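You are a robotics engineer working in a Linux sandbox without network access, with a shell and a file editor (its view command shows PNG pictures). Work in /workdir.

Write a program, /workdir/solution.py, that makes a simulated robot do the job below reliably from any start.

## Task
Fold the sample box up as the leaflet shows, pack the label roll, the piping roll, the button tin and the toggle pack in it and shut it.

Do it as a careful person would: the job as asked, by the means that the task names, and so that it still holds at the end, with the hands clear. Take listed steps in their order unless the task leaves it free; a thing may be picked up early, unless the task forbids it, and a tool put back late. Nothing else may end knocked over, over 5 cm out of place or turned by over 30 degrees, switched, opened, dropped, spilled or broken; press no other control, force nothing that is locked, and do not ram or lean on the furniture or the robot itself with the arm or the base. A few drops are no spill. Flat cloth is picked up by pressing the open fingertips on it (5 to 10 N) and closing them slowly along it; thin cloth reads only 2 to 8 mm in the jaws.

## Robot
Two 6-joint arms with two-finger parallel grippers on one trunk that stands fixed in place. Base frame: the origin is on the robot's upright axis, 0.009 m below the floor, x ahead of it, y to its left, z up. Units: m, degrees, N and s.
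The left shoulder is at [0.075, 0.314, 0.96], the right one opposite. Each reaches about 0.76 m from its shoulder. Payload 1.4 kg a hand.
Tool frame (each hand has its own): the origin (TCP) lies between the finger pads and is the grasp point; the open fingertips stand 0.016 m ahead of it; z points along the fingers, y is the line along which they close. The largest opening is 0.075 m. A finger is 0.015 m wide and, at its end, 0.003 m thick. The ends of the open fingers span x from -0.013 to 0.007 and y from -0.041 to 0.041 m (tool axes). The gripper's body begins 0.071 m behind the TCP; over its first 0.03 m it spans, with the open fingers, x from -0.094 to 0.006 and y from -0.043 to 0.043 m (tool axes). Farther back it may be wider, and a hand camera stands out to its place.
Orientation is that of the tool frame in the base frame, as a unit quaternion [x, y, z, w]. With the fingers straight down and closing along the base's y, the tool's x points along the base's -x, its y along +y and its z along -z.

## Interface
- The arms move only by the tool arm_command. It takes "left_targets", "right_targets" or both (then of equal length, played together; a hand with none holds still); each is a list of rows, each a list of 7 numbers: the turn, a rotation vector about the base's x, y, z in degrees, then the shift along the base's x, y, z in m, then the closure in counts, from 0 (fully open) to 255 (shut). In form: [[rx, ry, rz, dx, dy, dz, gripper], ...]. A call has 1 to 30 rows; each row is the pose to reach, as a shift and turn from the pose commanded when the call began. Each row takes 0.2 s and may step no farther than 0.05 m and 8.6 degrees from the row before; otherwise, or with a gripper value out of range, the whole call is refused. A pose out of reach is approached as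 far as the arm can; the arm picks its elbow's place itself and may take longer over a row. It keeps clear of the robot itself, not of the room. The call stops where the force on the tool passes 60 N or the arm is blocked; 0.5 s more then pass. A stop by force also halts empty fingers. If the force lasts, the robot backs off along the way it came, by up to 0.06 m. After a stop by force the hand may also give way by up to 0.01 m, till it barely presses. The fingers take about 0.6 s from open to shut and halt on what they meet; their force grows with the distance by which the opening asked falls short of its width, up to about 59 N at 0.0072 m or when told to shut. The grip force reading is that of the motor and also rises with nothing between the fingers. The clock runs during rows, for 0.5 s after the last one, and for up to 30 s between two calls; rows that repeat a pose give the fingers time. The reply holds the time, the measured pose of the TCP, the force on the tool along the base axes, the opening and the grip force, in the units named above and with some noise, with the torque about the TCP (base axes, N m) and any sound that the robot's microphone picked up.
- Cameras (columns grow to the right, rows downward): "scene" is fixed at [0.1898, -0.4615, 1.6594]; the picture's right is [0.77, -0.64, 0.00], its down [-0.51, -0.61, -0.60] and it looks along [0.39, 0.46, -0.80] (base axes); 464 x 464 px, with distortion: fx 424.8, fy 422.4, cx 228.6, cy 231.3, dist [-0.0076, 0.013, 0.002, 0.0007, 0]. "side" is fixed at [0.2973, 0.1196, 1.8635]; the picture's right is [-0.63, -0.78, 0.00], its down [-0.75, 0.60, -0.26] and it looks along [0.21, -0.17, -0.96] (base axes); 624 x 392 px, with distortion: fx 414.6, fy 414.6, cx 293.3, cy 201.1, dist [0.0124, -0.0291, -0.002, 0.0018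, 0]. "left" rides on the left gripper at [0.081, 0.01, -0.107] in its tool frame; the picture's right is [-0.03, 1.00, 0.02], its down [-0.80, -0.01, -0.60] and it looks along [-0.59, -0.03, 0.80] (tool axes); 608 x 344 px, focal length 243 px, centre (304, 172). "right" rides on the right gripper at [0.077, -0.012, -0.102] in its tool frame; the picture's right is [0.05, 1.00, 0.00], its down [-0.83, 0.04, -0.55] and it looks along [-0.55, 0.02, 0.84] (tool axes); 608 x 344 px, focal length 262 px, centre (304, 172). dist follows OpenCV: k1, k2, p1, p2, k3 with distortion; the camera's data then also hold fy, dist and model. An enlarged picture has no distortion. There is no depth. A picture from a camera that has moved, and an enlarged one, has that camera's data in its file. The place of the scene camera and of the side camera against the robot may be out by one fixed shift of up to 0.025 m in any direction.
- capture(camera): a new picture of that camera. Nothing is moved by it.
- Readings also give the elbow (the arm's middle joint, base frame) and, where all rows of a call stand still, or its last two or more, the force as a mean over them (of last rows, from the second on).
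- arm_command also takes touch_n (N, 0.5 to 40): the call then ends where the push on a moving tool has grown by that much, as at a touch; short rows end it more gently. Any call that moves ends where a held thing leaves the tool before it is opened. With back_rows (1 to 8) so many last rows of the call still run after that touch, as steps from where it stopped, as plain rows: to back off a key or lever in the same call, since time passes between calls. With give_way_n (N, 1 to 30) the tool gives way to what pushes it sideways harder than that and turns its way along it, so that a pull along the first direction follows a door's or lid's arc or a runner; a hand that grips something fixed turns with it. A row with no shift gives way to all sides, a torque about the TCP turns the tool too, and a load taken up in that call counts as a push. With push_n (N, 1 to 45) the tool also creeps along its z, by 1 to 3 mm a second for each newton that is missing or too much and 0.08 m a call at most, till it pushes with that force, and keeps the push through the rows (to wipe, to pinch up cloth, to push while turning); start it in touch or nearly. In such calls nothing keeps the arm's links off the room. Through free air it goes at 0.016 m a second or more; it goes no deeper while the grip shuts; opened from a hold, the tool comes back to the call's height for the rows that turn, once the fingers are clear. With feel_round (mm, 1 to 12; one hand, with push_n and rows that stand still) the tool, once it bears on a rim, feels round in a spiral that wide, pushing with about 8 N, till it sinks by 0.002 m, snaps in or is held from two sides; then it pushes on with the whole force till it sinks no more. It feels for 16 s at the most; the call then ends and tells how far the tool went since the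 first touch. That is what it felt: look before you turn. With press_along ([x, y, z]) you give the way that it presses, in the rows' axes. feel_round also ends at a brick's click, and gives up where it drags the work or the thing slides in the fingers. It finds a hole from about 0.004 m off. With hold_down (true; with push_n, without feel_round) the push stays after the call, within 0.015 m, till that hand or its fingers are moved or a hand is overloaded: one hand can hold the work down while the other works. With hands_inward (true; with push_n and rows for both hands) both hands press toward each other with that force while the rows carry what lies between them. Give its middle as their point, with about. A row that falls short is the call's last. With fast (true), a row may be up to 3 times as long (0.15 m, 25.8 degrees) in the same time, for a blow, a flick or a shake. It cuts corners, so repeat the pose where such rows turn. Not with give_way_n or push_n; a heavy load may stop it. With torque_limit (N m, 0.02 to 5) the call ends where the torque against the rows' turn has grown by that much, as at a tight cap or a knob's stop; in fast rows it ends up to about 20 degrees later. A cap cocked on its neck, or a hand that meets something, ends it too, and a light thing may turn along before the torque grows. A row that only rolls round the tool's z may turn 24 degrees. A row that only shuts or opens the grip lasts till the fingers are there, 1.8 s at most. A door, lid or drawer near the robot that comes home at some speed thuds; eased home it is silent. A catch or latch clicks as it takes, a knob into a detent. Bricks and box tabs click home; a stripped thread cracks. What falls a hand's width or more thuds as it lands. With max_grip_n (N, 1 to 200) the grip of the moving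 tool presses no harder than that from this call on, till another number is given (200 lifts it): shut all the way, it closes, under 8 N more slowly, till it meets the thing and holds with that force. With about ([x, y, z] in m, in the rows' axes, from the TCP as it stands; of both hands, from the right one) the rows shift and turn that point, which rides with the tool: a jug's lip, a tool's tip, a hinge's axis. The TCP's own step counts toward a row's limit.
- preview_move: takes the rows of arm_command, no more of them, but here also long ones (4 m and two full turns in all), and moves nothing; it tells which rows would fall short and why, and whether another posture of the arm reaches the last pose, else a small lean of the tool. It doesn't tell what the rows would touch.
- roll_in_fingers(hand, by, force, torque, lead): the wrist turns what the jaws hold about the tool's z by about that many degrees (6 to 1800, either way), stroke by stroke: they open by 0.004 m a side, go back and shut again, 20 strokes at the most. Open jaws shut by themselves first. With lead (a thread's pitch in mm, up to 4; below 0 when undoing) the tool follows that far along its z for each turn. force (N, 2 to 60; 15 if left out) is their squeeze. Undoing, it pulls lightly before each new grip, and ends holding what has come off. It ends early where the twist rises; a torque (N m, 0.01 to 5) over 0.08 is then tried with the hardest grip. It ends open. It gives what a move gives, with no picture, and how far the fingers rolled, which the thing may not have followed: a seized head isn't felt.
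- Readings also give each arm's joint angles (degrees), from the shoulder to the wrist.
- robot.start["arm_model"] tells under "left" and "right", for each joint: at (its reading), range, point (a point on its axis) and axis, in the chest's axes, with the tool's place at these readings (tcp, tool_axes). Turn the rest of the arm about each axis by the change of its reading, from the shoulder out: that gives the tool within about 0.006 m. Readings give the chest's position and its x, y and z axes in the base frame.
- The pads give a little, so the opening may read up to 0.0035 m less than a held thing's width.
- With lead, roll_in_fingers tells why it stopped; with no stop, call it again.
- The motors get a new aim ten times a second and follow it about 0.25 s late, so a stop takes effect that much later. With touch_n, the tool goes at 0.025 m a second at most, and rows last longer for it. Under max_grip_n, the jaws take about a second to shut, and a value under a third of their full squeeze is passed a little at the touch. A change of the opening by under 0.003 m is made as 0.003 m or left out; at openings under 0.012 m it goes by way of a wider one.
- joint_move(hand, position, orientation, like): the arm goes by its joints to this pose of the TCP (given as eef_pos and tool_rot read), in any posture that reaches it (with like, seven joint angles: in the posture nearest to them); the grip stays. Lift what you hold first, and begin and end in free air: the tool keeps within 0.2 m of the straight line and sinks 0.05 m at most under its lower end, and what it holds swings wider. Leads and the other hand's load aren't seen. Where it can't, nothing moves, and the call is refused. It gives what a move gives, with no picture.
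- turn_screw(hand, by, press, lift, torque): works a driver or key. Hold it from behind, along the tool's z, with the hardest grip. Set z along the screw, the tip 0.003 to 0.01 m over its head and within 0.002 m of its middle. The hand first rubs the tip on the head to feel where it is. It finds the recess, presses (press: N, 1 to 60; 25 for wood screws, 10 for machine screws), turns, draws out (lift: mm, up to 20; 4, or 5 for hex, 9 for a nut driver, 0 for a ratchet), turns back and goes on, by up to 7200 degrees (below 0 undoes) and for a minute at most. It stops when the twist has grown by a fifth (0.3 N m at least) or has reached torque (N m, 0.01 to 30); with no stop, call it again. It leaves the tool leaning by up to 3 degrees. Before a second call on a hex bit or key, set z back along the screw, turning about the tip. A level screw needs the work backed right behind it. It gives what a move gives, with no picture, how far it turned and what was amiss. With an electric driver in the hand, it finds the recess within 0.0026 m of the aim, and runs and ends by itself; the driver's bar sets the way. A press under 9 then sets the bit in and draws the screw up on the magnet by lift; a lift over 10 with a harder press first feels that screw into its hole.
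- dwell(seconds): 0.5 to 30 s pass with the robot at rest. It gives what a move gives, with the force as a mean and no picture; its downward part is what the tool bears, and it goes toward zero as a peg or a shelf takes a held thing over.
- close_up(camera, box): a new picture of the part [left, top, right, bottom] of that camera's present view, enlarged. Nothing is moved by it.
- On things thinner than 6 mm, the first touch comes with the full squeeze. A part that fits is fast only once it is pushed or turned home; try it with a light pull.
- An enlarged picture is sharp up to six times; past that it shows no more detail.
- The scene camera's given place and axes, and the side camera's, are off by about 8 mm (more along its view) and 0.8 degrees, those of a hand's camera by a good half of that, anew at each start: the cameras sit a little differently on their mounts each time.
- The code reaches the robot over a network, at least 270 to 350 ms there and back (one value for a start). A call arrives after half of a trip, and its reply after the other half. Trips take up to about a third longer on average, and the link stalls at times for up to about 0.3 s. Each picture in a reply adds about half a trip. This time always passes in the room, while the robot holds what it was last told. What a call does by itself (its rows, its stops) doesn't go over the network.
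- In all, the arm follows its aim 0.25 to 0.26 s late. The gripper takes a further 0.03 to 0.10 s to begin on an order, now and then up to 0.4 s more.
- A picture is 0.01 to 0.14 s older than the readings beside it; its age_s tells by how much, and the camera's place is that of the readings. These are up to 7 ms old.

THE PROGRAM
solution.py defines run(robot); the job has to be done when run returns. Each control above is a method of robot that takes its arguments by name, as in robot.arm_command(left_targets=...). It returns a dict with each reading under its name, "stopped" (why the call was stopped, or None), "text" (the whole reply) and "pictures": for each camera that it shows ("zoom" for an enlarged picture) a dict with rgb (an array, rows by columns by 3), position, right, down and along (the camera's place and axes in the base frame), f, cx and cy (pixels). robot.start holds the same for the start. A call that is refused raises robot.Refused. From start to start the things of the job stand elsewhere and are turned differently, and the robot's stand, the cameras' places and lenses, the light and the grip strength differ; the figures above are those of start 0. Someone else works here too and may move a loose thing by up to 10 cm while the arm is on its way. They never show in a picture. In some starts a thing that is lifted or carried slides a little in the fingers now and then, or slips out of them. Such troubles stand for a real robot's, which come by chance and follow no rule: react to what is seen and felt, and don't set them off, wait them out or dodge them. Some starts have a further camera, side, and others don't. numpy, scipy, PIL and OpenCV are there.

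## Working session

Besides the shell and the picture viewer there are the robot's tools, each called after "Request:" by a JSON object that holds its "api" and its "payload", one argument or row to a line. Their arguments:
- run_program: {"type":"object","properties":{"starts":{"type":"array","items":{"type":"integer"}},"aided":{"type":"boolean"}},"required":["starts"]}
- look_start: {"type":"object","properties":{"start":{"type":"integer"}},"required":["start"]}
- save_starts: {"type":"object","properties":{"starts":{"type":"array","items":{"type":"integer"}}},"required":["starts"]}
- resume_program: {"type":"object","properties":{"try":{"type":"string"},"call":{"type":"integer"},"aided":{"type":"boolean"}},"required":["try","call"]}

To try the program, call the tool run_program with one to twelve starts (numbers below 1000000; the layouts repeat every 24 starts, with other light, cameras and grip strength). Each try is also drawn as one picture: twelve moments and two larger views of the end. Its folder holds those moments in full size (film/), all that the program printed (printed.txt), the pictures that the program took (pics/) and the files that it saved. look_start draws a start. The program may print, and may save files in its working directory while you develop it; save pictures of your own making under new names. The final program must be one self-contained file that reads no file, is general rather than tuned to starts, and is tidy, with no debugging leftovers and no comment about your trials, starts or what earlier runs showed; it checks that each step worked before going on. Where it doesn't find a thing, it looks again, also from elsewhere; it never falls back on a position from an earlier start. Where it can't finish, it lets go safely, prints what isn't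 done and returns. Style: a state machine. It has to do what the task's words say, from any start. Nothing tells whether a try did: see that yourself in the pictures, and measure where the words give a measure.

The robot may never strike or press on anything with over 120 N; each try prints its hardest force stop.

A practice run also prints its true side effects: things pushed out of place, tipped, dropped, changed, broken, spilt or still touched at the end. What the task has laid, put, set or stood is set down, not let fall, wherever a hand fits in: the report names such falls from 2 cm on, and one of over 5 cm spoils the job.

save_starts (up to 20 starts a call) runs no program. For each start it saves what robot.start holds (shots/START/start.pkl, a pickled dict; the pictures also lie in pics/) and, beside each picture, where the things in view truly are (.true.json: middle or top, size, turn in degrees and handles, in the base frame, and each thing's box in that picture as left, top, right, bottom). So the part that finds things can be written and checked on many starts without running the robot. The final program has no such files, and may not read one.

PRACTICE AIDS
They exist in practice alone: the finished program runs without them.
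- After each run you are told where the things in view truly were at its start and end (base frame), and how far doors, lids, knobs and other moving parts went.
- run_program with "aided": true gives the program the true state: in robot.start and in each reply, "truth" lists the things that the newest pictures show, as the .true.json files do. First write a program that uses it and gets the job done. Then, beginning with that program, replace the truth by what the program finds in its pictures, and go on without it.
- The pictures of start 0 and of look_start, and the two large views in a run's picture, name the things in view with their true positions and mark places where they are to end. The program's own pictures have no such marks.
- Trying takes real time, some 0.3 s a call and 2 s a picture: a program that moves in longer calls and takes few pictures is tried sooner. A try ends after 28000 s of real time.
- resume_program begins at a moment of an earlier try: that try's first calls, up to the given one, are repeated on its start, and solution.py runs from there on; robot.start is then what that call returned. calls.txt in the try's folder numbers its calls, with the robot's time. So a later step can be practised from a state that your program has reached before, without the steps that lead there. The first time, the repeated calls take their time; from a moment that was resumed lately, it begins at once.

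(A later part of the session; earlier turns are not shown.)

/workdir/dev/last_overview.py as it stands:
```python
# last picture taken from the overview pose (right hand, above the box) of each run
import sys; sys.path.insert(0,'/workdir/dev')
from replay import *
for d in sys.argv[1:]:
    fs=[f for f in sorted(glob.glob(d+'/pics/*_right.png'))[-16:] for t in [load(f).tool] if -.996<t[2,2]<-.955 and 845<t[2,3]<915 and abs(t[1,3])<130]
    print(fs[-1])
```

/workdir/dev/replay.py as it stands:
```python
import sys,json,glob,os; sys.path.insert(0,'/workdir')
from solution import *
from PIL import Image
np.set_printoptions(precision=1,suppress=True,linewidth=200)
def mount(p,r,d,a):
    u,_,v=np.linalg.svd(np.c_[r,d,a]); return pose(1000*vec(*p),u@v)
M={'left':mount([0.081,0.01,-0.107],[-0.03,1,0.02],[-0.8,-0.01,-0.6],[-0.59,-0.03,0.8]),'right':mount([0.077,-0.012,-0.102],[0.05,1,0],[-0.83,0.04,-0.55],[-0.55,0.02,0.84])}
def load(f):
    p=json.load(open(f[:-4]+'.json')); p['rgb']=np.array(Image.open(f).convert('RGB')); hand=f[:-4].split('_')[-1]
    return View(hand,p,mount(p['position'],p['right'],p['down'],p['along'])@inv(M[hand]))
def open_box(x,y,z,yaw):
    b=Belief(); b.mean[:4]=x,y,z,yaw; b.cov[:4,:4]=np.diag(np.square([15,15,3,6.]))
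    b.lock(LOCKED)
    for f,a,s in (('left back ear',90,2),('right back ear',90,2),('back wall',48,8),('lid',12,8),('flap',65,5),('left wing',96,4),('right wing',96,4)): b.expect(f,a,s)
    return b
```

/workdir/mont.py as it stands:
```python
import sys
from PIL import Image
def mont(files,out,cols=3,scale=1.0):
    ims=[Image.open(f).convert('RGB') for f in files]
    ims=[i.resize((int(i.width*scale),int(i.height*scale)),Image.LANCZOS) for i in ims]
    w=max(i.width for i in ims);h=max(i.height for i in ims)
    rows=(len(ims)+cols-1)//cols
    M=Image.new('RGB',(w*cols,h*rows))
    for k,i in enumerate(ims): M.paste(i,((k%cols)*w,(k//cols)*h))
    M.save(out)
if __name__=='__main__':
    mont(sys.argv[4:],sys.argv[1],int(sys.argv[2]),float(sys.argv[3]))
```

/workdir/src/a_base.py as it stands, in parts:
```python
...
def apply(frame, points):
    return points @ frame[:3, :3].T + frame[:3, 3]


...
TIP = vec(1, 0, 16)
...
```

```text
start 4018: the program ran to its end; ended at 1841 s after 649 calls; force stops 0; side effects: none; picture: runs/136_start4018/film.png
truly, at the start (base frame, m): sample box middle [0.397, 0.045, 0.732], turned -85.0 degrees; label roll middle [0.398, 0.234, 0.74]; sample box inside top [0.398, 0.045, 0.733], turned -85.0 degrees; piping roll middle [0.46, -0.33, 0.74]; button tin middle [0.245, 0.232, 0.74], turned 116.0 degrees; toggle pack middle [0.421, -0.2, 0.74], turned -164.0 degrees; sample box left front ear middle [0.29, 0.146, 0.732], turned to -0.0 degrees (shut 90.0, open 0.0); sample box right front ear middle [0.309, -0.073, 0.732], turned to -0.0 degrees (shut 90.0, open 0.0); sample box left side middle [0.387, 0.155, 0.732], turned to 0.0 degrees (shut 90.0, open 0.0); sample box front wall middle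 [0.302, 0.036, 0.732], turned to -0.0 degrees (shut 90.0, open 0.0); sample box inner wall middle [0.249, 0.032, 0.732], turned to 0.0 degrees (shut 90.0, open 0.0); sample box wall top middle [0.275, 0.034, 0.732], turned to -0.0 degrees (shut 90.0, open 0.0); sample box right side middle [0.406, -0.065, 0.732], turned to 0.0 degrees (shut 90.0, open 0.0); sample box left back ear middle [0.481, 0.163, 0.732], turned to 0.0 degrees (shut 90.0, open 0.0); sample box back wall middle [0.492, 0.053, 0.732], turned to -0.0 degrees (shut 90.0, open 0.0); sample box right back ear middle [0.501, -0.056, 0.732], turned to 0.0 degrees (shut 90.0, open 0.0)
truly, at the end (base frame, m): sample box middle [0.393, -0.059, 0.732], turned -2.0 degrees; label roll middle [0.43, -0.03, 0.743]; piping roll middle [0.357, -0.075, 0.743]; button tin middle [0.359, -0.018, 0.743], turned -60.0 degrees; toggle pack middle [0.431, -0.084, 0.743], turned -2.0 degrees; sample box left front ear middle [0.333, -0.125, 0.755], turned to 89.6 degrees (shut 90.0, open 0.0); sample box wall top middle [0.391, -0.127, 0.779], turned to 87.3 degrees (shut 90.0, open 0.0); sample box front wall middle [0.391, -0.13, 0.755], turned to 89.4 degrees (shut 90.0, open 0.0); sample box inner wall middle [0.391, -0.123, 0.756], turned to 91.8 degrees (shut 90.0, open 0.0); sample box lid flap middle [0.391, -0.119, 0.759], turned to 87.0 degrees (shut 90.0, open 0.0); sample box left side middle [0.307, -0.055, 0.755], turned to 89.7 degrees (shut 90.0, open 0.0); sample box left lid wing middle [0.315, -0.052, 0.761], turned to 100.5 degrees (shut 90.0, open 0.0); sample box lid middle [0.393, -0.052, 0.779], turned to 92.6 degrees (shut 90.0, open 0.0); sample box left back ear middle [0.336, 0.012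, 0.755], turned to 89.6 degrees (shut 90.0, open 0.0); sample box right lid wing middle [0.472, -0.057, 0.761], turned to 99.1 degrees (shut 90.0, open 0.0); sample box right side middle [0.48, -0.062, 0.755], turned to 89.6 degrees (shut 90.0, open 0.0)
truly, parts that move: sample box left front ear turns from 90 (shut) to 0 (open) degrees: -0 at the start, -13.1 to 148.8 on the way, 89.6 at the end; sample box right front ear turns from 90 (shut) to 0 (open) degrees: -0 at the start, -12.2 to 149.6 on the way, 89.6 at the end; sample box left side turns from 90 (shut) to 0 (open) degrees: 0 at the start, 0 to 140.7 on the way, 89.7 at the end; sample box front wall turns from 90 (shut) to 0 (open) degrees: -0 at the start, -0 to 91.4 on the way, 89.4 at the end; sample box inner wall turns from 90 (shut) to 0 (open) degrees: 0 at the start, 0 to 103.1 on the way, 91.8 at the end; sample box wall top turns from 90 (shut) to 0 (open) degrees: -0 at the start, -0 to 97.6 on the way, 87.3 at the end; sample box right side turns from 90 (shut) to 0 (open) degrees: 0 at the start, 0 to 140.3 on the way, 89.6 at the end; sample box left back ear turns from 90 (shut) to 0 (open) degrees: 0 at the start, -13.1 to 153.8 on the way, 89.6 at the end
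While trying to pack the things: the button tin slipped out of the fingers.
While trying to pack the things: the toggle pack slipped out of the fingers.

start 4020: the program ran to its end; ended at 1960 s after 668 calls; force stops 0; side effects: none; picture: runs/136_start4020/film.png
truly, at the start (base frame, m): sample box middle [0.5, 0.178, 0.733], turned -77.0 degrees; label roll middle [0.461, -0.079, 0.742]; sample box inside top [0.501, 0.179, 0.735], turned -77.0 degrees; piping roll middle [0.287, 0.214, 0.742]; button tin middle [0.359, 0.365, 0.741], turned -155.0 degrees; toggle pack middle [0.316, -0.061, 0.742], turned 42.0 degrees; sample box left front ear middle [0.38, 0.264, 0.733], turned to -0.0 degrees (shut 90.0, open 0.0); sample box wall top middle [0.38, 0.151, 0.733], turned to -0.0 degrees (shut 90.0, open 0.0); sample box inner wall middle [0.355, 0.146, 0.733], turned to 0.0 degrees (shut 90.0, open 0.0); sample box front wall middle [0.407, 0.157, 0.733], turned to -0.0 degrees (shut 90.0, open 0.0); sample box left side middle [0.475, 0.286, 0.733], turned to 0.0 degrees (shut 90.0, open 0.0); sample box left back ear middle [0.568, 0.306, 0.733], turned to 0.0 degrees (shut 90.0, open 0.0); sample box right front ear middle [0.429, 0.05, 0.733], turned to -0.0 degrees (shut 90.0, open 0.0); sample box back wall middle [0.593, 0.199, 0.733], turned to -0.0 degrees (shut 90.0, open 0.0); sample box right side middle [0.524, 0.071, 0.733], turned to 0.0 degrees (shut 90.0, open 0.0); sample box left lid wing middle [0.661, 0.317, 0.733], turned to 0.0 degrees (shut 90.0, open 0.0)
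truly, at the end (base frame, m): sample box middle [0.394, -0.053, 0.733], turned -2.0 degrees; label roll middle [0.358, -0.069, 0.745]; sample box inside top [0.394, -0.052, 0.735], turned -2.0 degrees; piping roll middle [0.429, -0.015, 0.745]; button tin middle [0.358, -0.008, 0.744], turned 94.0 degrees; toggle pack middle [0.416, -0.071, 0.745], turned 170.0 degrees; sample box left front ear middle [0.334, -0.119, 0.757], turned to 89.6 degrees (shut 90.0, open 0.0); sample box wall top middle [0.391, -0.122, 0.781], turned to 81.5 degrees (shut 90.0, open 0.0); sample box front wall middle [0.391, -0.125, 0.757], turned to 89.5 degrees (shut 90.0, open 0.0); sample box inner wall middle [0.391, -0.118, 0.758], turned to 97.5 degrees (shut 90.0, open 0.0); sample box lid flap middle [0.391, -0.113, 0.755], turned to 84.5 degrees (shut 90.0, open 0.0); sample box right front ear middle [0.448, -0.124, 0.757], turned to 89.6 degrees (shut 90.0, open 0.0); sample box left side middle [0.307, -0.05, 0.757], turned to 90.2 degrees (shut 90.0, open 0.0); sample box left lid wing middle [0.313, -0.045, 0.759], turned to 94.4 degrees (shut 90.0, open 0.0); sample box lid middle [0.394, -0.046, 0.777], turned to 95.2 degrees (shut 90.0, open 0.0); sample box left back ear middle [0.337, 0.017, 0.757], turned to 90.0 degrees (shut 90.0, open 0.0)
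truly, parts that move: sample box left front ear turns from 90 (shut) to 0 (open) degrees: -0 at the start, -1.3 to 148.5 on the way, 89.6 at the end; sample box wall top turns from 90 (shut) to 0 (open) degrees: -0 at the start, -0 to 97.2 on the way, 81.5 at the end; sample box inner wall turns from 90 (shut) to 0 (open) degrees: 0 at the start, 0 to 107.8 on the way, 97.5 at the end; sample box front wall turns from 90 (shut) to 0 (open) degrees: -0 at the start, -0 to 91.3 on the way, 89.5 at the end; sample box left side turns from 90 (shut) to 0 (open) degrees: 0 at the start, 0 to 134.9 on the way, 90.2 at the end; sample box left back ear turns from 90 (shut) to 0 (open) degrees: 0 at the start, -1.3 to 154.1 on the way, 90 at the end; sample box right front ear turns from 90 (shut) to 0 (open) degrees: -0 at the start, -4.5 to 148.4 on the way, 89.6 at the end; sample box back wall turns from 90 (shut) to 0 (open) degrees: -0 at the start, -0.9 to 90.6 on the way, 87.6 at the end
While trying to pack the things: the toggle pack slipped out of the fingers.

start 4021: the program ran to its end; ended at 2052 s after 681 calls; force stops 0; side effects: none; picture: runs/136_start4021/film.png
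truly, at the start (base frame, m): sample box middle [0.387, -0.098, 0.733], turned -79.0 degrees; label roll middle [0.481, 0.126, 0.741]; sample box inside top [0.389, -0.097, 0.734], turned -79.0 degrees; piping roll middle [0.368, 0.125, 0.741]; button tin middle [0.561, -0.256, 0.742], turned -137.0 degrees; toggle pack middle [0.272, -0.337, 0.741], turned 29.0 degrees; sample box right side middle [0.407, -0.206, 0.733], turned to 0.0 degrees (shut 90.0, open 0.0); sample box right front ear middle [0.312, -0.224, 0.733], turned to -0.0 degrees (shut 90.0, open 0.0); sample box left front ear middle [0.271, -0.007, 0.733], turned to -0.0 degrees (shut 90.0, open 0.0); sample box right back ear middle [0.5, -0.188, 0.733], turned to 0.0 degrees (shut 90.0, open 0.0); sample box left side middle [0.367, 0.011, 0.733], turned to 0.0 degrees (shut 90.0, open 0.0); sample box front wall middle [0.294, -0.115, 0.733], turned to -0.0 degrees (shut 90.0, open 0.0); sample box wall top middle [0.267, -0.12, 0.733], turned to -0.0 degrees (shut 90.0, open 0.0); sample box inner wall middle [0.241, -0.125, 0.733], turned to 0.0 degrees (shut 90.0, open 0.0); sample box back wall middle [0.481, -0.08, 0.733], turned to -0.0 degrees (shut 90.0, open 0.0); sample box left back ear middle [0.46, 0.028, 0.733], turned to 0.0 degrees (shut 90.0, open 0.0)
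truly, at the end (base frame, m): sample box middle [0.396, -0.052, 0.733], turned 0.0 degrees; label roll middle [0.428, -0.018, 0.744]; sample box inside top [0.396, -0.05, 0.734], turned 0.0 degrees; piping roll middle [0.357, -0.022, 0.744]; button tin middle [0.361, -0.071, 0.745], turned 1.0 degrees; toggle pack middle [0.433, -0.074, 0.744], turned -180.0 degrees; sample box left front ear middle [0.339, -0.121, 0.756], turned to 89.6 degrees (shut 90.0, open 0.0); sample box wall top middle [0.396, -0.121, 0.78], turned to 85.8 degrees (shut 90.0, open 0.0); sample box front wall middle [0.396, -0.124, 0.756], turned to 89.4 degrees (shut 90.0, open 0.0); sample box inner wall middle [0.396, -0.117, 0.757], turned to 93.3 degrees (shut 90.0, open 0.0); sample box lid flap middle [0.396, -0.112, 0.758], turned to 85.9 degrees (shut 90.0, open 0.0); sample box right front ear middle [0.453, -0.12, 0.756], turned to 89.6 degrees (shut 90.0, open 0.0); sample box left side middle [0.309, -0.052, 0.756], turned to 89.7 degrees (shut 90.0, open 0.0); sample box left lid wing middle [0.316, -0.048, 0.761], turned to 97.3 degrees (shut 90.0, open 0.0); sample box lid middle [0.396, -0.045, 0.778], turned to 93.8 degrees (shut 90.0, open 0.0); sample box left back ear middle [0.335, 0.016, 0.756], turned to 89.4 degrees (shut 90.0, open 0.0)
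truly, parts that move: sample box right side turns from 90 (shut) to 0 (open) degrees: 0 at the start, 0 to 137 on the way, 90.4 at the end; sample box right front ear turns from 90 (shut) to 0 (open) degrees: -0 at the start, -5.2 to 146.9 on the way, 89.6 at the end; sample box left front ear turns from 90 (shut) to 0 (open) degrees: -0 at the start, -5.8 to 148.4 on the way, 89.6 at the end; sample box right back ear turns from 90 (shut) to 0 (open) degrees: 0 at the start, -5.2 to 153.4 on the way, 89.4 at the end; sample box left side turns from 90 (shut) to 0 (open) degrees: 0 at the start, 0 to 137.3 on the way, 89.7 at the end; sample box front wall turns from 90 (shut) to 0 (open) degrees: -0 at the start, -0 to 91.3 on the way, 89.4 at the end; sample box wall top turns from 90 (shut) to 0 (open) degrees: -0 at the start, -0 to 97.3 on the way, 85.8 at the end; sample box inner wall turns from 90 (shut) to 0 (open) degrees: 0 at the start, 0 to 104 on the way, 93.3 at the end
While trying to fold up the lid's wings: the box is not where it was.

start 4023: the program ran to its end; ended at 2030 s after 754 calls; force stops 0; side effects: none; picture: runs/136_start4023/film.png
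truly, at the start (base frame, m): sample box middle [0.412, -0.092, 0.743], turned -107.0 degrees; label roll middle [0.37, 0.152, 0.751]; sample box inside top [0.413, -0.093, 0.745], turned -107.0 degrees; piping roll middle [0.351, -0.339, 0.751]; button tin middle [0.464, -0.282, 0.751], turned -98.0 degrees; toggle pack middle [0.433, 0.093, 0.751], turned 139.0 degrees; sample box left front ear middle [0.351, 0.041, 0.743], turned to -0.0 degrees (shut 90.0, open 0.0); sample box right side middle [0.379, -0.198, 0.743], turned to 0.0 degrees (shut 90.0, open 0.0); sample box right front ear middle [0.286, -0.169, 0.743], turned to -0.0 degrees (shut 90.0, open 0.0); sample box right back ear middle [0.47, -0.225, 0.743], turned to 0.0 degrees (shut 90.0, open 0.0); sample box left side middle [0.444, 0.013, 0.743], turned to 0.0 degrees (shut 90.0, open 0.0); sample box inner wall middle [0.27, -0.048, 0.743], turned to 0.0 degrees (shut 90.0, open 0.0); sample box wall top middle [0.295, -0.056, 0.743], turned to -0.0 degrees (shut 90.0, open 0.0); sample box front wall middle [0.321, -0.064, 0.743], turned to -0.0 degrees (shut 90.0, open 0.0); sample box back wall middle [0.503, -0.121, 0.743], turned to -0.0 degrees (shut 90.0, open 0.0); sample box right lid wing middle [0.562, -0.243, 0.743], turned to 0.0 degrees (shut 90.0, open 0.0)
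truly, at the end (base frame, m): sample box middle [0.402, -0.056, 0.743], turned 0.0 degrees; label roll middle [0.435, -0.022, 0.754]; sample box inside top [0.402, -0.055, 0.745], turned 0.0 degrees; piping roll middle [0.367, -0.081, 0.754]; toggle pack middle [0.369, -0.03, 0.754], turned 178.0 degrees; sample box left front ear middle [0.345, -0.125, 0.767], turned to 89.6 degrees (shut 90.0, open 0.0); sample box wall top middle [0.402, -0.125, 0.791], turned to 85.0 degrees (shut 90.0, open 0.0); sample box front wall middle [0.402, -0.128, 0.767], turned to 89.3 degrees (shut 90.0, open 0.0); sample box inner wall middle [0.402, -0.121, 0.768], turned to 94.1 degrees (shut 90.0, open 0.0); sample box lid flap middle [0.402, -0.117, 0.771], turned to 86.9 degrees (shut 90.0, open 0.0); sample box left side middle [0.316, -0.056, 0.767], turned to 89.6 degrees (shut 90.0, open 0.0); sample box left lid wing middle [0.323, -0.052, 0.773], turned to 98.2 degrees (shut 90.0, open 0.0); sample box lid middle [0.402, -0.049, 0.79], turned to 92.6 degrees (shut 90.0, open 0.0); sample box right front ear middle [0.517, -0.133, 0.767], turned to -72.4 degrees (shut 90.0, open 0.0); sample box left back ear middle [0.342, 0.012, 0.767], turned to 89.4 degrees (shut 90.0, open 0.0); sample box back wall middle [0.402, 0.016, 0.767], turned to 87.3 degrees (shut 90.0, open 0.0)
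truly, parts that move: sample box left front ear turns from 90 (shut) to 0 (open) degrees: -0 at the start, -1.1 to 149.4 on the way, 89.6 at the end; sample box right side turns from 90 (shut) to 0 (open) degrees: 0 at the start, 0 to 136.2 on the way, 90.1 at the end; sample box right front ear turns from 90 (shut) to 0 (open) degrees: -0 at the start, -122 to 148 on the way, -72.4 at the end; sample box right back ear turns from 90 (shut) to 0 (open) degrees: 0 at the start, -3.6 to 152.5 on the way, 89.4 at the end; sample box left side turns from 90 (shut) to 0 (open) degrees: 0 at the start, 0 to 134.8 on the way, 89.6 at the end; sample box inner wall turns from 90 (shut) to 0 (open) degrees: 0 at the start, -0.7 to 107.6 on the way, 94.1 at the end; sample box wall top turns from 90 (shut) to 0 (open) degrees: -0 at the start, -0 to 97.7 on the way, 85 at the end; sample box front wall turns from 90 (shut) to 0 (open) degrees: -0 at the start, -0 to 91.4 on the way, 89.3 at the end
While trying to fold up the front wall and roll it over the ears till its tabs click: the front wall's tabs did not click.
While trying to fold up the front wall and roll it over the ears till its tabs click: the front wall's tabs did not click.

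start 4025: the program ran to its end; ended at 1554 s after 558 calls; force stops 0; side effects: none; picture: runs/136_start4025/film.png
truly, at the start (base frame, m): sample box middle [0.403, 0.171, 0.734], turned -84.0 degrees; label roll middle [0.51, 0.366, 0.742]; sample box inside top [0.405, 0.171, 0.735], turned -84.0 degrees; piping roll middle [0.297, -0.035, 0.741]; button tin middle [0.477, -0.171, 0.742], turned -32.0 degrees; toggle pack middle [0.321, 0.373, 0.742], turned -37.0 degrees; sample box right front ear middle [0.318, 0.051, 0.734], turned to -0.0 degrees (shut 90.0, open 0.0); sample box left front ear middle [0.294, 0.27, 0.734], turned to -0.0 degrees (shut 90.0, open 0.0); sample box inner wall middle [0.255, 0.155, 0.734], turned to 0.0 degrees (shut 90.0, open 0.0); sample box wall top middle [0.282, 0.158, 0.734], turned to -0.0 degrees (shut 90.0, open 0.0); sample box front wall middle [0.308, 0.161, 0.734], turned to -0.0 degrees (shut 90.0, open 0.0); sample box right side middle [0.415, 0.061, 0.734], turned to 0.0 degrees (shut 90.0, open 0.0); sample box left side middle [0.391, 0.28, 0.734], turned to 0.0 degrees (shut 90.0, open 0.0); sample box left back ear middle [0.485, 0.29, 0.734], turned to 0.0 degrees (shut 90.0, open 0.0); sample box right back ear middle [0.509, 0.072, 0.734], turned to 0.0 degrees (shut 90.0, open 0.0); sample box back wall middle [0.498, 0.181, 0.734], turned to -0.0 degrees (shut 90.0, open 0.0)
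truly, at the end (base frame, m): sample box middle [0.372, -0.062, 0.734], turned 1.0 degrees; label roll middle [0.409, -0.032, 0.745]; piping roll middle [0.338, -0.092, 0.744]; button tin middle [0.413, -0.082, 0.745], turned 42.0 degrees; toggle pack middle [0.342, -0.037, 0.745], turned 0.0 degrees; sample box left front ear middle [0.316, -0.131, 0.757], turned to 89.6 degrees (shut 90.0, open 0.0); sample box wall top middle [0.374, -0.13, 0.781], turned to 85.8 degrees (shut 90.0, open 0.0); sample box front wall middle [0.374, -0.134, 0.757], turned to 89.4 degrees (shut 90.0, open 0.0); sample box inner wall middle [0.374, -0.126, 0.758], turned to 93.3 degrees (shut 90.0, open 0.0); sample box lid flap middle [0.373, -0.122, 0.762], turned to 87.3 degrees (shut 90.0, open 0.0); sample box right front ear middle [0.431, -0.129, 0.757], turned to 89.6 degrees (shut 90.0, open 0.0); sample box left side middle [0.286, -0.063, 0.757], turned to 89.5 degrees (shut 90.0, open 0.0); sample box left lid wing middle [0.293, -0.059, 0.764], turned to 98.8 degrees (shut 90.0, open 0.0); sample box lid middle [0.372, -0.055, 0.781], turned to 92.3 degrees (shut 90.0, open 0.0); sample box right lid wing middle [0.451, -0.056, 0.764], turned to 99.2 degrees (shut 90.0, open 0.0); sample box right side middle [0.459, -0.06, 0.757], turned to 90.2 degrees (shut 90.0, open 0.0)
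truly, parts that move: sample box right front ear turns from 90 (shut) to 0 (open) degrees: -0 at the start, -0.3 to 147 on the way, 89.6 at the end; sample box left front ear turns from 90 (shut) to 0 (open) degrees: -0 at the start, -0.1 to 148.5 on the way, 89.6 at the end; sample box inner wall turns from 90 (shut) to 0 (open) degrees: 0 at the start, 0 to 108.4 on the way, 93.3 at the end; sample box wall top turns from 90 (shut) to 0 (open) degrees: -0 at the start, -0 to 98.3 on the way, 85.8 at the end; sample box front wall turns from 90 (shut) to 0 (open) degrees: -0 at the start, -0 to 91.4 on the way, 89.4 at the end; sample box right side turns from 90 (shut) to 0 (open) degrees: 0 at the start, 0 to 134.3 on the way, 90.2 at the end; sample box left side turns from 90 (shut) to 0 (open) degrees: 0 at the start, 0 to 133.3 on the way, 89.5 at the end; sample box left back ear turns from 90 (shut) to 0 (open) degrees: 0 at the start, 0 to 153.8 on the way, 89.4 at the end

start 4028: the program ran to its end; ended at 1673 s after 592 calls; force stops 0; side effects: none; picture: runs/136_start4028/film.png
truly, at the start (base frame, m): sample box middle [0.513, 0.001, 0.742], turned -146.0 degrees; label roll middle [0.35, -0.227, 0.75]; sample box inside top [0.514, -0.001, 0.743], turned -146.0 degrees; piping roll middle [0.355, -0.364, 0.75]; button tin middle [0.506, 0.238, 0.751], turned -7.0 degrees; toggle pack middle [0.371, 0.174, 0.751], turned 13.0 degrees; sample box inner wall middle [0.429, 0.123, 0.742], turned to 0.0 degrees (shut 90.0, open 0.0); sample box right front ear middle [0.367, 0.019, 0.742], turned to -0.0 degrees (shut 90.0, open 0.0); sample box wall top middle [0.444, 0.102, 0.742], turned to -0.0 degrees (shut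 90.0, open 0.0); sample box front wall middle [0.459, 0.079, 0.742], turned to -0.0 degrees (shut 90.0, open 0.0); sample box right side middle [0.422, -0.062, 0.742], turned to 0.0 degrees (shut 90.0, open 0.0); sample box right back ear middle [0.476, -0.139, 0.742], turned to 0.0 degrees (shut 90.0, open 0.0); sample box left front ear middle [0.548, 0.143, 0.742], turned to -0.0 degrees (shut 90.0, open 0.0); sample box right lid wing middle [0.537, -0.211, 0.742], turned to 0.0 degrees (shut 90.0, open 0.0); sample box left side middle [0.604, 0.063, 0.742], turned to 0.0 degrees (shut 90.0, open 0.0); sample box back wall middle [0.567, -0.078, 0.742], turned to -0.0 degrees (shut 90.0, open 0.0)
truly, at the end (base frame, m): sample box middle [0.393, -0.061, 0.742], turned -2.0 degrees; label roll middle [0.36, -0.085, 0.753]; sample box inside top [0.393, -0.059, 0.743], turned -2.0 degrees; piping roll middle [0.43, -0.081, 0.753]; button tin middle [0.428, -0.022, 0.754], turned -31.0 degrees; toggle pack middle [0.359, -0.034, 0.754], turned -3.0 degrees; sample box left front ear middle [0.334, -0.127, 0.765], turned to 89.6 degrees (shut 90.0, open 0.0); sample box wall top middle [0.391, -0.129, 0.789], turned to 87.4 degrees (shut 90.0, open 0.0); sample box front wall middle [0.391, -0.132, 0.765], turned to 89.4 degrees (shut 90.0, open 0.0); sample box inner wall middle [0.391, -0.125, 0.766], turned to 91.7 degrees (shut 90.0, open 0.0); sample box lid flap middle [0.391, -0.121, 0.764], turned to 84.7 degrees (shut 90.0, open 0.0); sample box right front ear middle [0.449, -0.131, 0.765], turned to 89.6 degrees (shut 90.0, open 0.0); sample box left side middle [0.307, -0.058, 0.765], turned to 90.5 degrees (shut 90.0, open 0.0); sample box left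 lid wing middle [0.314, -0.053, 0.768], turned to 99.3 degrees (shut 90.0, open 0.0); sample box lid middle [0.393, -0.054, 0.786], turned to 94.9 degrees (shut 90.0, open 0.0); sample box left back ear middle [0.336, 0.01, 0.765], turned to 89.4 degrees (shut 90.0, open 0.0)
truly, parts that move: sample box inner wall turns from 90 (shut) to 0 (open) degrees: 0 at the start, 0 to 100.6 on the way, 91.7 at the end; sample box right front ear turns from 90 (shut) to 0 (open) degrees: -0 at the start, -0.3 to 148.4 on the way, 89.6 at the end; sample box wall top turns from 90 (shut) to 0 (open) degrees: -0 at the start, -0.1 to 98.2 on the way, 87.4 at the end; sample box front wall turns from 90 (shut) to 0 (open) degrees: -0 at the start, -0 to 91.3 on the way, 89.4 at the end; sample box right side turns from 90 (shut) to 0 (open) degrees: 0 at the start, 0 to 134.3 on the way, 89.7 at the end; sample box right back ear turns from 90 (shut) to 0 (open) degrees: 0 at the start, -0.2 to 154.9 on the way, 89.4 at the end; sample box left front ear turns from 90 (shut) to 0 (open) degrees: -0 at the start, -9.8 to 149.1 on the way, 89.6 at the end; sample box right lid wing turns from 90 (shut) to 0 (open) degrees: 0 at the start, 0 to 159.1 on the way, 93.7 at the end
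While trying to fold up the lid's wings: the box is not where it was.

start 4030: the program ran to its end; ended at 1647 s after 566 calls; force stops 0; side effects: none; picture: runs/136_start4030/film.png
truly, at the start (base frame, m): sample box middle [0.443, 0.111, 0.739], turned -119.0 degrees; label roll middle [0.643, 0.255, 0.746]; sample box inside top [0.444, 0.11, 0.74], turned -119.0 degrees; piping roll middle [0.331, 0.322, 0.746]; button tin middle [0.381, -0.264, 0.748], turned -132.0 degrees; toggle pack middle [0.288, -0.076, 0.748], turned -134.0 degrees; sample box right front ear middle [0.304, 0.062, 0.739], turned to -0.0 degrees (shut 90.0, open 0.0); sample box right side middle [0.389, 0.014, 0.739], turned to 0.0 degrees (shut 90.0, open 0.0); sample box inner wall middle [0.313, 0.183, 0.739], turned to 0.0 degrees (shut 90.0, open 0.0); sample box wall top middle [0.336, 0.17, 0.739], turned to -0.0 degrees (shut 90.0, open 0.0); sample box front wall middle [0.36, 0.157, 0.739], turned to -0.0 degrees (shut 90.0, open 0.0); sample box left front ear middle [0.411, 0.254, 0.739], turned to -0.0 degrees (shut 90.0, open 0.0); sample box right back ear middle [0.472, -0.032, 0.739], turned to 0.0 degrees (shut 90.0, open 0.0); sample box left side middle [0.497, 0.207, 0.739], turned to 0.0 degrees (shut 90.0, open 0.0); sample box back wall middle [0.526, 0.064, 0.739], turned to -0.0 degrees (shut 90.0, open 0.0); sample box left back ear middle [0.579, 0.16, 0.739], turned to 0.0 degrees (shut 90.0, open 0.0)
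truly, at the end (base frame, m): sample box middle [0.398, -0.054, 0.739], turned 0.0 degrees; label roll middle [0.427, -0.016, 0.749]; piping roll middle [0.36, -0.019, 0.749]; button tin middle [0.362, -0.072, 0.751], turned -50.0 degrees; toggle pack middle [0.43, -0.077, 0.751], turned 0.0 degrees; sample box left front ear middle [0.34, -0.122, 0.762], turned to 89.6 degrees (shut 90.0, open 0.0); sample box wall top middle [0.398, -0.122, 0.786], turned to 87.4 degrees (shut 90.0, open 0.0); sample box front wall middle [0.398, -0.125, 0.762], turned to 89.4 degrees (shut 90.0, open 0.0); sample box inner wall middle [0.398, -0.118, 0.763], turned to 91.7 degrees (shut 90.0, open 0.0); sample box lid flap middle [0.398, -0.114, 0.768], turned to 87.3 degrees (shut 90.0, open 0.0); sample box right front ear middle [0.455, -0.122, 0.762], turned to 89.6 degrees (shut 90.0, open 0.0); sample box left side middle [0.311, -0.053, 0.762], turned to 89.6 degrees (shut 90.0, open 0.0); sample box left lid wing middle [0.319, -0.049, 0.769], turned to 99.3 degrees (shut 90.0, open 0.0); sample box lid middle [0.398, -0.046, 0.786], turned to 92.2 degrees (shut 90.0, open 0.0); sample box left back ear middle [0.338, 0.015, 0.762], turned to 89.4 degrees (shut 90.0, open 0.0); sample box back wall middle [0.398, 0.019, 0.762], turned to 87.3 degrees (shut 90.0, open 0.0)
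truly, parts that move: sample box right front ear turns from 90 (shut) to 0 (open) degrees: -0 at the start, -4.8 to 148.8 on the way, 89.6 at the end; sample box right side turns from 90 (shut) to 0 (open) degrees: 0 at the start, 0 to 136.8 on the way, 89.6 at the end; sample box inner wall turns from 90 (shut) to 0 (open) degrees: 0 at the start, 0 to 108.8 on the way, 91.7 at the end; sample box wall top turns from 90 (shut) to 0 (open) degrees: -0 at the start, -0 to 97.6 on the way, 87.4 at the end; sample box front wall turns from 90 (shut) to 0 (open) degrees: -0 at the start, -0 to 91.4 on the way, 89.4 at the end; sample box left front ear turns from 90 (shut) to 0 (open) degrees: -0 at the start, -10.8 to 147.5 on the way, 89.6 at the end; sample box right back ear turns from 90 (shut) to 0 (open) degrees: 0 at the start, -4.8 to 155.2 on the way, 89.6 at the end; sample box left side turns from 90 (shut) to 0 (open) degrees: 0 at the start, 0 to 139.7 on the way, 89.6 at the end

start 4031: the program ran to its end; ended at 1678 s after 586 calls; force stops 0; side effects: none; picture: runs/136_start4031/film.png
truly, at the start (base frame, m): sample box middle [0.437, 0.104, 0.744], turned -61.0 degrees; label roll middle [0.53, -0.238, 0.752]; sample box inside top [0.438, 0.105, 0.746], turned -61.0 degrees; piping roll middle [0.389, -0.148, 0.753]; button tin middle [0.391, 0.31, 0.753], turned 67.0 degrees; toggle pack middle [0.524, 0.407, 0.753], turned 32.0 degrees; sample box left side middle [0.384, 0.201, 0.744], turned to 0.0 degrees (shut 90.0, open 0.0); sample box left front ear middle [0.298, 0.154, 0.744], turned to -0.0 degrees (shut 90.0, open 0.0); sample box left back ear middle [0.467, 0.246, 0.744], turned to 0.0 degrees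 (shut 90.0, open 0.0); sample box front wall middle [0.353, 0.059, 0.744], turned to -0.0 degrees (shut 90.0, open 0.0); sample box wall top middle [0.329, 0.046, 0.744], turned to -0.0 degrees (shut 90.0, open 0.0); sample box inner wall middle [0.306, 0.033, 0.744], turned to 0.0 degrees (shut 90.0, open 0.0); sample box back wall middle [0.52, 0.15, 0.744], turned to -0.0 degrees (shut 90.0, open 0.0); sample box left lid wing middle [0.554, 0.282, 0.744], turned to 0.0 degrees (shut 90.0, open 0.0); sample box right side middle [0.489, 0.008, 0.744], turned to 0.0 degrees (shut 90.0, open 0.0); sample box right front ear middle [0.404, -0.039, 0.744], turned to -0.0 degrees (shut 90.0, open 0.0)
truly, at the end (base frame, m): sample box middle [0.393, -0.051, 0.744], turned 1.0 degrees; label roll middle [0.357, -0.069, 0.755]; sample box inside top [0.393, -0.05, 0.746], turned 1.0 degrees; piping roll middle [0.429, -0.073, 0.756]; button tin middle [0.428, -0.016, 0.756], turned -26.0 degrees; sample box left front ear middle [0.337, -0.121, 0.768], turned to 89.6 degrees (shut 90.0, open 0.0); sample box wall top middle [0.394, -0.12, 0.792], turned to 85.7 degrees (shut 90.0, open 0.0); sample box front wall middle [0.394, -0.123, 0.768], turned to 89.4 degrees (shut 90.0, open 0.0); sample box inner wall middle [0.394, -0.116, 0.769], turned to 93.4 degrees (shut 90.0, open 0.0); sample box lid flap middle [0.394, -0.112, 0.773], turned to 87.0 degrees (shut 90.0, open 0.0); sample box right front ear middle [0.451, -0.119, 0.768], turned to 89.6 degrees (shut 90.0, open 0.0); sample box left side middle [0.306, -0.053, 0.768], turned to 90.6 degrees (shut 90.0, open 0.0); sample box left lid wing middle [0.313, -0.048, 0.774], turned to 99.3 degrees (shut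 90.0, open 0.0); sample box lid middle [0.393, -0.044, 0.792], turned to 92.5 degrees (shut 90.0, open 0.0); sample box left back ear middle [0.332, 0.016, 0.768], turned to 89.4 degrees (shut 90.0, open 0.0); sample box back wall middle [0.392, 0.021, 0.768], turned to 87.3 degrees (shut 90.0, open 0.0)
truly, parts that move: sample box left side turns from 90 (shut) to 0 (open) degrees: 0 at the start, 0 to 143.2 on the way, 90.6 at the end; sample box left front ear turns from 90 (shut) to 0 (open) degrees: -0 at the start, -20 to 148.8 on the way, 89.6 at the end; sample box left back ear turns from 90 (shut) to 0 (open) degrees: 0 at the start, -19.9 to 153.6 on the way, 89.4 at the end; sample box front wall turns from 90 (shut) to 0 (open) degrees: -0 at the start, -0 to 91.4 on the way, 89.4 at the end; sample box wall top turns from 90 (shut) to 0 (open) degrees: -0 at the start, -0 to 97.7 on the way, 85.7 at the end; sample box inner wall turns from 90 (shut) to 0 (open) degrees: 0 at the start, 0 to 106.6 on the way, 93.4 at the end; sample box back wall turns from 90 (shut) to 0 (open) degrees: -0 at the start, -1 to 90.6 on the way, 87.3 at the end; sample box left lid wing turns from 90 (shut) to 0 (open) degrees: 0 at the start, 0 to 168.5 on the way, 99.3 at the end

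start 4032: the program ran to its end; ended at 1871 s after 635 calls; force stops 0; side effects: none; picture: runs/136_start4032/film.png
truly, at the start (base frame, m): sample box middle [0.462, 0.105, 0.75], turned -63.0 degrees; label roll middle [0.498, -0.111, 0.759]; sample box inside top [0.464, 0.106, 0.752], turned -63.0 degrees; piping roll middle [0.482, -0.208, 0.759]; button tin middle [0.45, 0.304, 0.759], turned 62.0 degrees; toggle pack middle [0.584, 0.346, 0.76], turned -33.0 degrees; sample box left side middle [0.413, 0.203, 0.75], turned to 0.0 degrees (shut 90.0, open 0.0); sample box left back ear middle [0.497, 0.246, 0.75], turned to 0.0 degrees (shut 90.0, open 0.0)
truly, at the end (base frame, m): sample box middle [0.447, -0.053, 0.75], turned 8.0 degrees; label roll middle [0.416, -0.078, 0.761]; sample box inside top [0.447, -0.052, 0.752], turned 8.0 degrees; piping roll middle [0.487, -0.07, 0.762]; button tin middle [0.481, -0.013, 0.762], turned -22.0 degrees; toggle pack middle [0.407, -0.034, 0.763], turned 8.0 degrees; sample box left front ear middle [0.4, -0.129, 0.774], turned to 89.6 degrees (shut 90.0, open 0.0); sample box wall top middle [0.457, -0.121, 0.797], turned to 87.3 degrees (shut 90.0, open 0.0); sample box front wall middle [0.457, -0.124, 0.774], turned to 89.4 degrees (shut 90.0, open 0.0); sample box inner wall middle [0.456, -0.117, 0.774], turned to 91.8 degrees (shut 90.0, open 0.0); sample box left side middle [0.361, -0.066, 0.774], turned to 89.8 degrees (shut 90.0, open 0.0); sample box lid flap middle [0.456, -0.113, 0.774], turned to 85.5 degrees (shut 90.0, open 0.0); sample box left lid wing middle [0.368, -0.06, 0.778], turned to 98.7 degrees (shut 90.0, open 0.0); sample box right front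 ear middle [0.514, -0.113, 0.774], turned to 89.6 degrees (shut 90.0, open 0.0); sample box lid middle [0.446, -0.046, 0.795], turned to 94.1 degrees (shut 90.0, open 0.0); sample box left back ear middle [0.378, 0.006, 0.774], turned to 89.4 degrees (shut 90.0, open 0.0)
truly, parts that move: sample box left side turns from 90 (shut) to 0 (open) degrees: 0 at the start, 0 to 135.1 on the way, 89.8 at the end; sample box left back ear turns from 90 (shut) to 0 (open) degrees: 0 at the start, -1.6 to 153.8 on the way, 89.4 at the end; sample box left front ear turns from 90 (shut) to 0 (open) degrees: -0 at the start, -1.7 to 148.8 on the way, 89.6 at the end; sample box front wall turns from 90 (shut) to 0 (open) degrees: -0 at the start, -0 to 91.3 on the way, 89.4 at the end; sample box left lid wing turns from 90 (shut) to 0 (open) degrees: 0 at the start, 0 to 167.4 on the way, 98.7 at the end; sample box wall top turns from 90 (shut) to 0 (open) degrees: -0 at the start, -0 to 97.4 on the way, 87.3 at the end; sample box inner wall turns from 90 (shut) to 0 (open) degrees: -0 at the start, -0 to 102.8 on the way, 91.8 at the end; sample box back wall turns from 90 (shut) to 0 (open) degrees: -0 at the start, -1 to 90.6 on the way, 87.5 at the end
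```

```bash
cd /workdir; cat > /tmp/r1.py <<'E'
import sys; sys.path.insert(0,'/workdir/dev')
from replay import *
for f in sorted(glob.glob('runs/%s/pics/*.png'%sys.argv[1]))[int(sys.argv[2]):int(sys.argv[3])]:
    v=load(f); print(os.path.basename(f)[:-4],apply(v.tool,TIP).round().astype(int),end='; ')
E
python3 /tmp/r1.py 136_start4023 42 85; echo; ls runs/136_start4023/film; grep -v arm_command runs/136_start4023/calls.txt | awk '$2>600 && $2<1350' | tr '\n' ';' | sed 's/ s capture/c/g; s/ s dwell/d/g; s/ s joint_move/j/g'; F=$(python3 dev/last_overview.py runs/135_start4010 runs/136_start4031); python3 mont.py /tmp/m.png 2 0.7 $F
```

```text
215_left [435  59 816]; 220_right [327 -45 821]; 230_right [509 -54 825]; 241_left [435  57 831]; 243_left [393  98 814]; 251_left [390  96 827]; 253_left [462  84 814]; 259_right [234  14 818]; 326_left [260 137 948]; 329_right [ 266 -145  963]; 332_left [429 153 811]; 335_left [454 149 814]; 343_left [455 150 827]; 345_left [471 145 818]; 351_left [422  86 828]; 354_left [448  87 814]; 359_right [301 -30 864]; 423_left [257 137 946]; 426_right [ 266 -144  961]; 430_left [456 142 811]; 435_right [236  45 826]; 490_right [348  35 849]; 493_left [429 147 814]; 499_left [402   3 838]; 502_left [381  52 813]; 508_left [421 -70 833]; 510_left [426 235 801]; 520_left [426 240 799]; 527_left [400 213 799]; 535_left [311 106 800]; 538_right [412 -10 821]; 544_right [508 -57 839]; 547_left [303 -11 801]; 557_left [301  -6 802]; 564_left [322  24 802]; 571_left [411 125 801]; 575_right [488 -71 823]; 581_right [305 -19 836]; 584_left [448 235 803]; 593_left [447 238 804]; 601_left [441 203 803]; 608_left [419 113 803]; 611_right [400 -28 831]; 
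00_0s.png
01_44s.png
02_134s.png
03_208s.png
04_333s.png
05_467s.png
06_723s.png
07_993s.png
08_1227s.png
09_1437s.png
10_1773s.png
11_2030s.png
187 603.2d;191 616.1c;196 634.9d;201 650.4c;203 654.1c;207 667.3d;211 676.6c;213 680.6c;218 691.6c;259 784.0j;260 785.0j;282 823.0c;285 831.7c;288 842.2c;290 847.2c;294 861.0d;298 870.1c;300 875.1c;306 890.7c;308 895.1c;313 907.7c;375 1033.1c;378 1042.3c;381 1050.2c;386 1061.7c;402 1098.1j;403 1099.1j;421 1133.5j;422 1134.5j;425 1139.4j;426 1140.5j;439 1167.8c;442 1178.0c;448 1193.5c;451 1205.5c;457 1220.5c;459 1225.2c;466 1254.0d;468 1259.2c;473 1277.3d;475 1282.7c;480 1302.4d;482 1308.5c;485 1319.0c;491 1333.1c;494 1342.1c;
```

```bash
cd /workdir && P=runs/136_start4023/pics; F=$(python3 dev/last_overview.py runs/135_start4010 runs/136_start4031); python3 mont.py /tmp/m2.png 3 0.8 $F $P/259_right.png $P/326_left.png $P/329_right.png $P/359_right.png $P/426_right.png $P/435_right.png $P/490_right.png
```

```text
(no output)
```

View /tmp/m2.png

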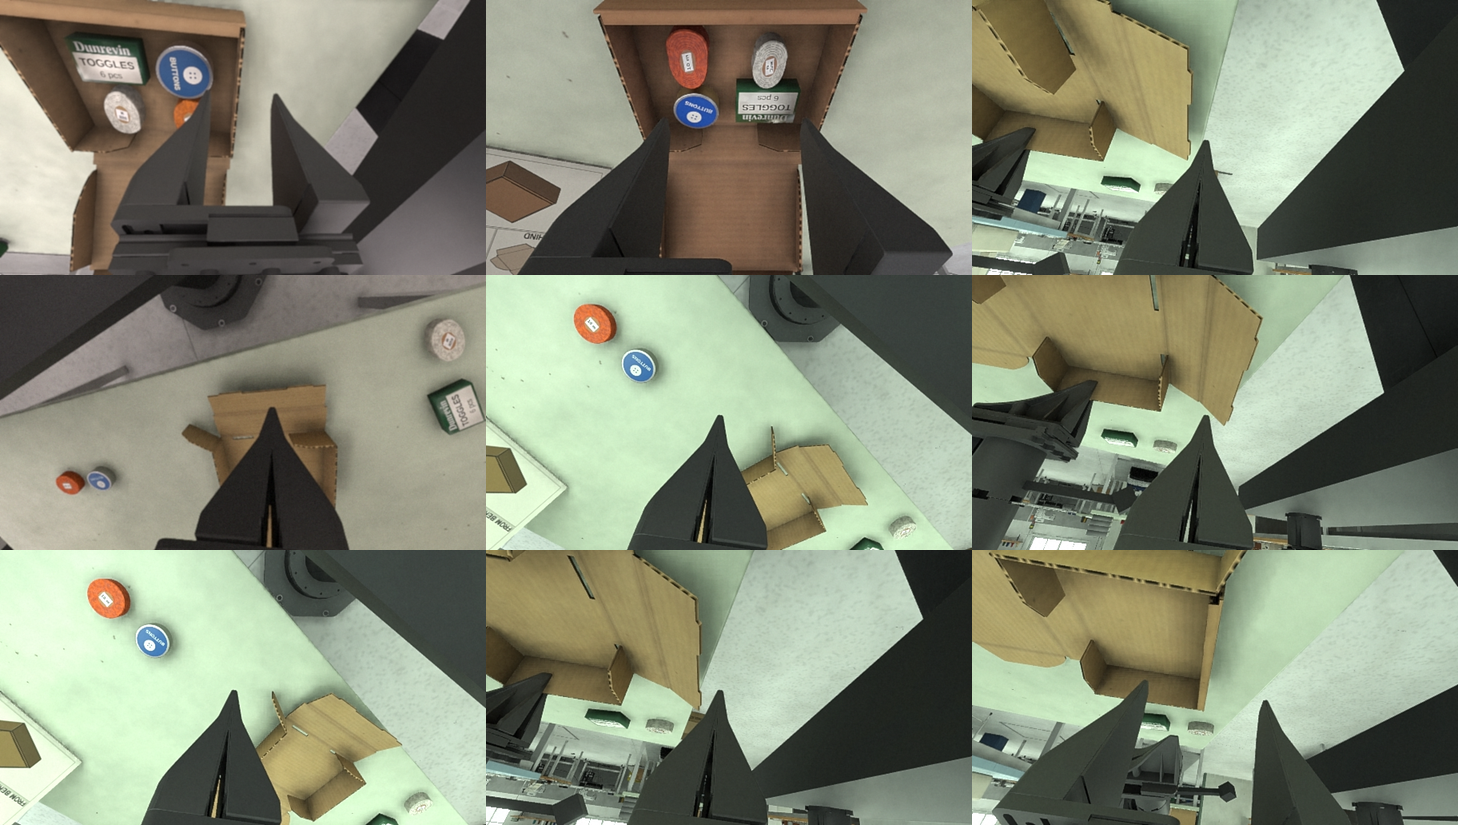

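```bash
cd /workdir && sed -n '205,248p;280,382p' src/b_box.py
```

```text
class Belief:
    """One Kalman filter over the box's pose and folds, the cameras' mounts and the arms' reading errors."""

    BOX, PLANAR, MODES = 4 + len(FOLDS), [0, 1, 3], 90
    JITTER = vec(0.5, 0.5, 0.5, 0.25, 0.25, 0.25)
    locked = ()

    def __init__(self):
        spread = [80, 100, 12, 180] + [0.2] * len(FOLDS)
        self.mount, self.arm = {}, {}
        for hand in SIDE:
            self.mount[hand] = np.arange(6) + len(spread)
            self.arm[hand] = np.arange(self.MODES) + len(spread) + 6
            spread += [7, 5, 7, 0.4, 0.4, 0.4] + [1] * self.MODES
        self.mean = np.zeros(len(spread))
        self.mean[:3] = 450, 0, 740
        self.cov = np.diag(np.square(spread))

    @property
    def box(self):
        return flat_pose(*self.mean[:4])

    @property
    def table(self):
        return self.mean[2] - HALF_CARD

    def angle(self, fold):
        return self.mean[4 + FOLDS.index(fold)]

    def doubt(self, fold):
        return np.sqrt(np.diag(self.cov)[4 + FOLDS.index(fold)])

    def expect(self, fold, angle, spread):
        index = 4 + FOLDS.index(fold)
        self.cov[index] = self.cov[:, index] = 0
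        self.mean[index], self.cov[index, index] = angle, spread ** 2

    def lock(self, angles):
        """These folds are held at their angles for good."""
        self.locked = tuple(angles)
        for fold, angle in angles.items():
            self.expect(fold, angle, 1)
        def predict(error):
            return view.pixels(apply(inv(nudge(view.mount, error)), tips - [[0, -0.6, 0], [0, 0.6, 0]])).ravel()

        error, cov = self.mean[index], self.cov[np.ix_(index, index)]
        for _ in range(3):
            slope = np.transpose([predict(error + 0.01 * step) - predict(error) for step in np.eye(6)]) / 0.01
            surprise = np.ravel(found) - predict(error) + slope @ (error - self.mean[index])
            weight = inv(slope @ cov @ slope.T + 0.1 * np.eye(4))
            gain = self.cov[:, index] @ slope.T @ weight
            error = self.mean[index] + gain[index] @ surprise
        if surprise @ weight @ surprise > 25:
            return False
        self.mean += gain @ surprise
        self.cov -= gain @ slope @ self.cov[index]
        return True

    def see_box(self, view, search=False):
        """Fits the box's outline in the view and, if that succeeds, learns from it."""
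        pick = np.eye(len(self.mean))
        link = np.vstack([pick[:self.BOX], pick[self.mount[view.hand]],
                          error_modes(view.hand, view.tool) @ pick[self.arm[view.hand]]])
        prior, cov = link @ self.mean, link @ self.cov @ link.T
        cov[-6:, -6:] += np.diag(self.JITTER ** 2)
        fit = OutlineFit(view, prior, cov)
        starts = fit.likely_starts() if search else fit.fold_starts()
        quality, state, left_over = max((fit.refine(start) for start in starts), key=fit.credit)
        if quality < 0.7:
            return False
        gain = self.cov @ link.T @ inv(cov)
        self.mean += gain @ (state - prior)
        self.cov -= gain @ (cov - left_over) @ gain.T
        self.cov = (self.cov + self.cov.T) / 2
        return True


class OutlineFit:
    """Fits a state (box pose, folds, mount error, tool error) with a Gaussian prior to one view."""

    def __init__(self, view, prior, cov):
        self.view, self.prior, self.cov = view, prior, cov

    def poses(self, state):
        camera = nudge(self.view.tool, state[-6:]) @ nudge(self.view.mount, state[-12:-6])
        return panel_poses(inv(camera) @ flat_pose(*state[:4]), state[4:-12])

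    def overlap(self, state):
        model, card = silhouette(self.view, self.poses(state), 4), self.view.card[::4, ::4]
        return np.count_nonzero(model & card) / (1 + np.count_nonzero(model & ~self.view.dark[::4, ::4] | card))

    def credit(self, result):
        """A fit's quality, less a little for folds that are not where they were expected."""
        quality, state, _ = result
        surprise = abs(state - self.prior)[4:Belief.BOX] / np.sqrt(np.diag(self.cov))[4:Belief.BOX]
        return quality - 0.015 * min(surprise.max(), 4)

    def fold_starts(self):
        """The prior, and the same with the folds that are in doubt anywhere from flat to beyond their prior."""
        spread = np.sqrt(np.diag(self.cov))
        spread[:4] = spread[Belief.BOX:] = spread[spread < 6] = 0
        furthest = np.where(spread, self.prior + spread, 0)
        parts = np.linspace(0, 1, int(np.ceil(furthest.max() / 9)))
        return [self.prior, *(np.where(spread, part * furthest, self.prior) for part in parts)]

    def likely_starts(self):
        """A few states whose silhouettes cover the card well, found by random search."""
        random = np.random.default_rng(0)
        spread = np.sqrt(np.diag(self.cov)) * (np.arange(len(self.prior)) < Belief.BOX)

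        def best(states, count):
            return sorted(states, key=self.overlap)[-count:]

        def around(state, scale, count):
            return [state, *(state + scale * random.normal(size=(count, len(state))))]

        starts = best(around(self.prior, spread, 600), 24)
        for scale, kept in ((30, 24), (20, 20), (15, 16), (12, 12), (8, 8), (5, 6), (3, 5)):
            scale = np.minimum(spread / 2, np.where(np.arange(len(spread)) == 3, scale / 2, scale))
            starts = best([best(around(start, scale, 25), 1)[0] for start in starts], kept)
        return starts

    def refine(self, state):
        """Gives the share of the outline that fits, the fitted state and its covariance."""
        view, stiffness, prior = self.view, inv(self.cov), self.prior.copy()
        prior[4:Belief.BOX] = state[4:Belief.BOX]
        for reach in (36, 26, 18, 12, 8, 5, 4, 4):
            chosen, normals, found, sought = match_outline(view, self.poses(state), reach)
            if len(chosen) < 25:
                return 0, state, self.cov

            def misses(trial):
                return ((found - view.pixels(edge_points(self.poses(trial), chosen))) * normals).sum(1)

            miss = misses(state)
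            slope = np.transpose([miss - misses(state + 0.01 * step) for step in np.eye(len(state))]) / 0.01
            move = np.zeros(len(state))
            for _ in range(4):
                weight = (1 + ((miss - slope @ move) / (0.25 * reach)) ** 2) ** -1.5 / (0.4 * reach) ** 2
                information = slope.T @ (slope * weight[:, None]) + stiffness
                move = np.linalg.solve(information, slope.T @ (weight * miss) + stiffness @ (prior - state))
            state = state + move
        return np.count_nonzero(abs(miss - slope @ move) < 2) / max(sought, 50), state, inv(information)
```

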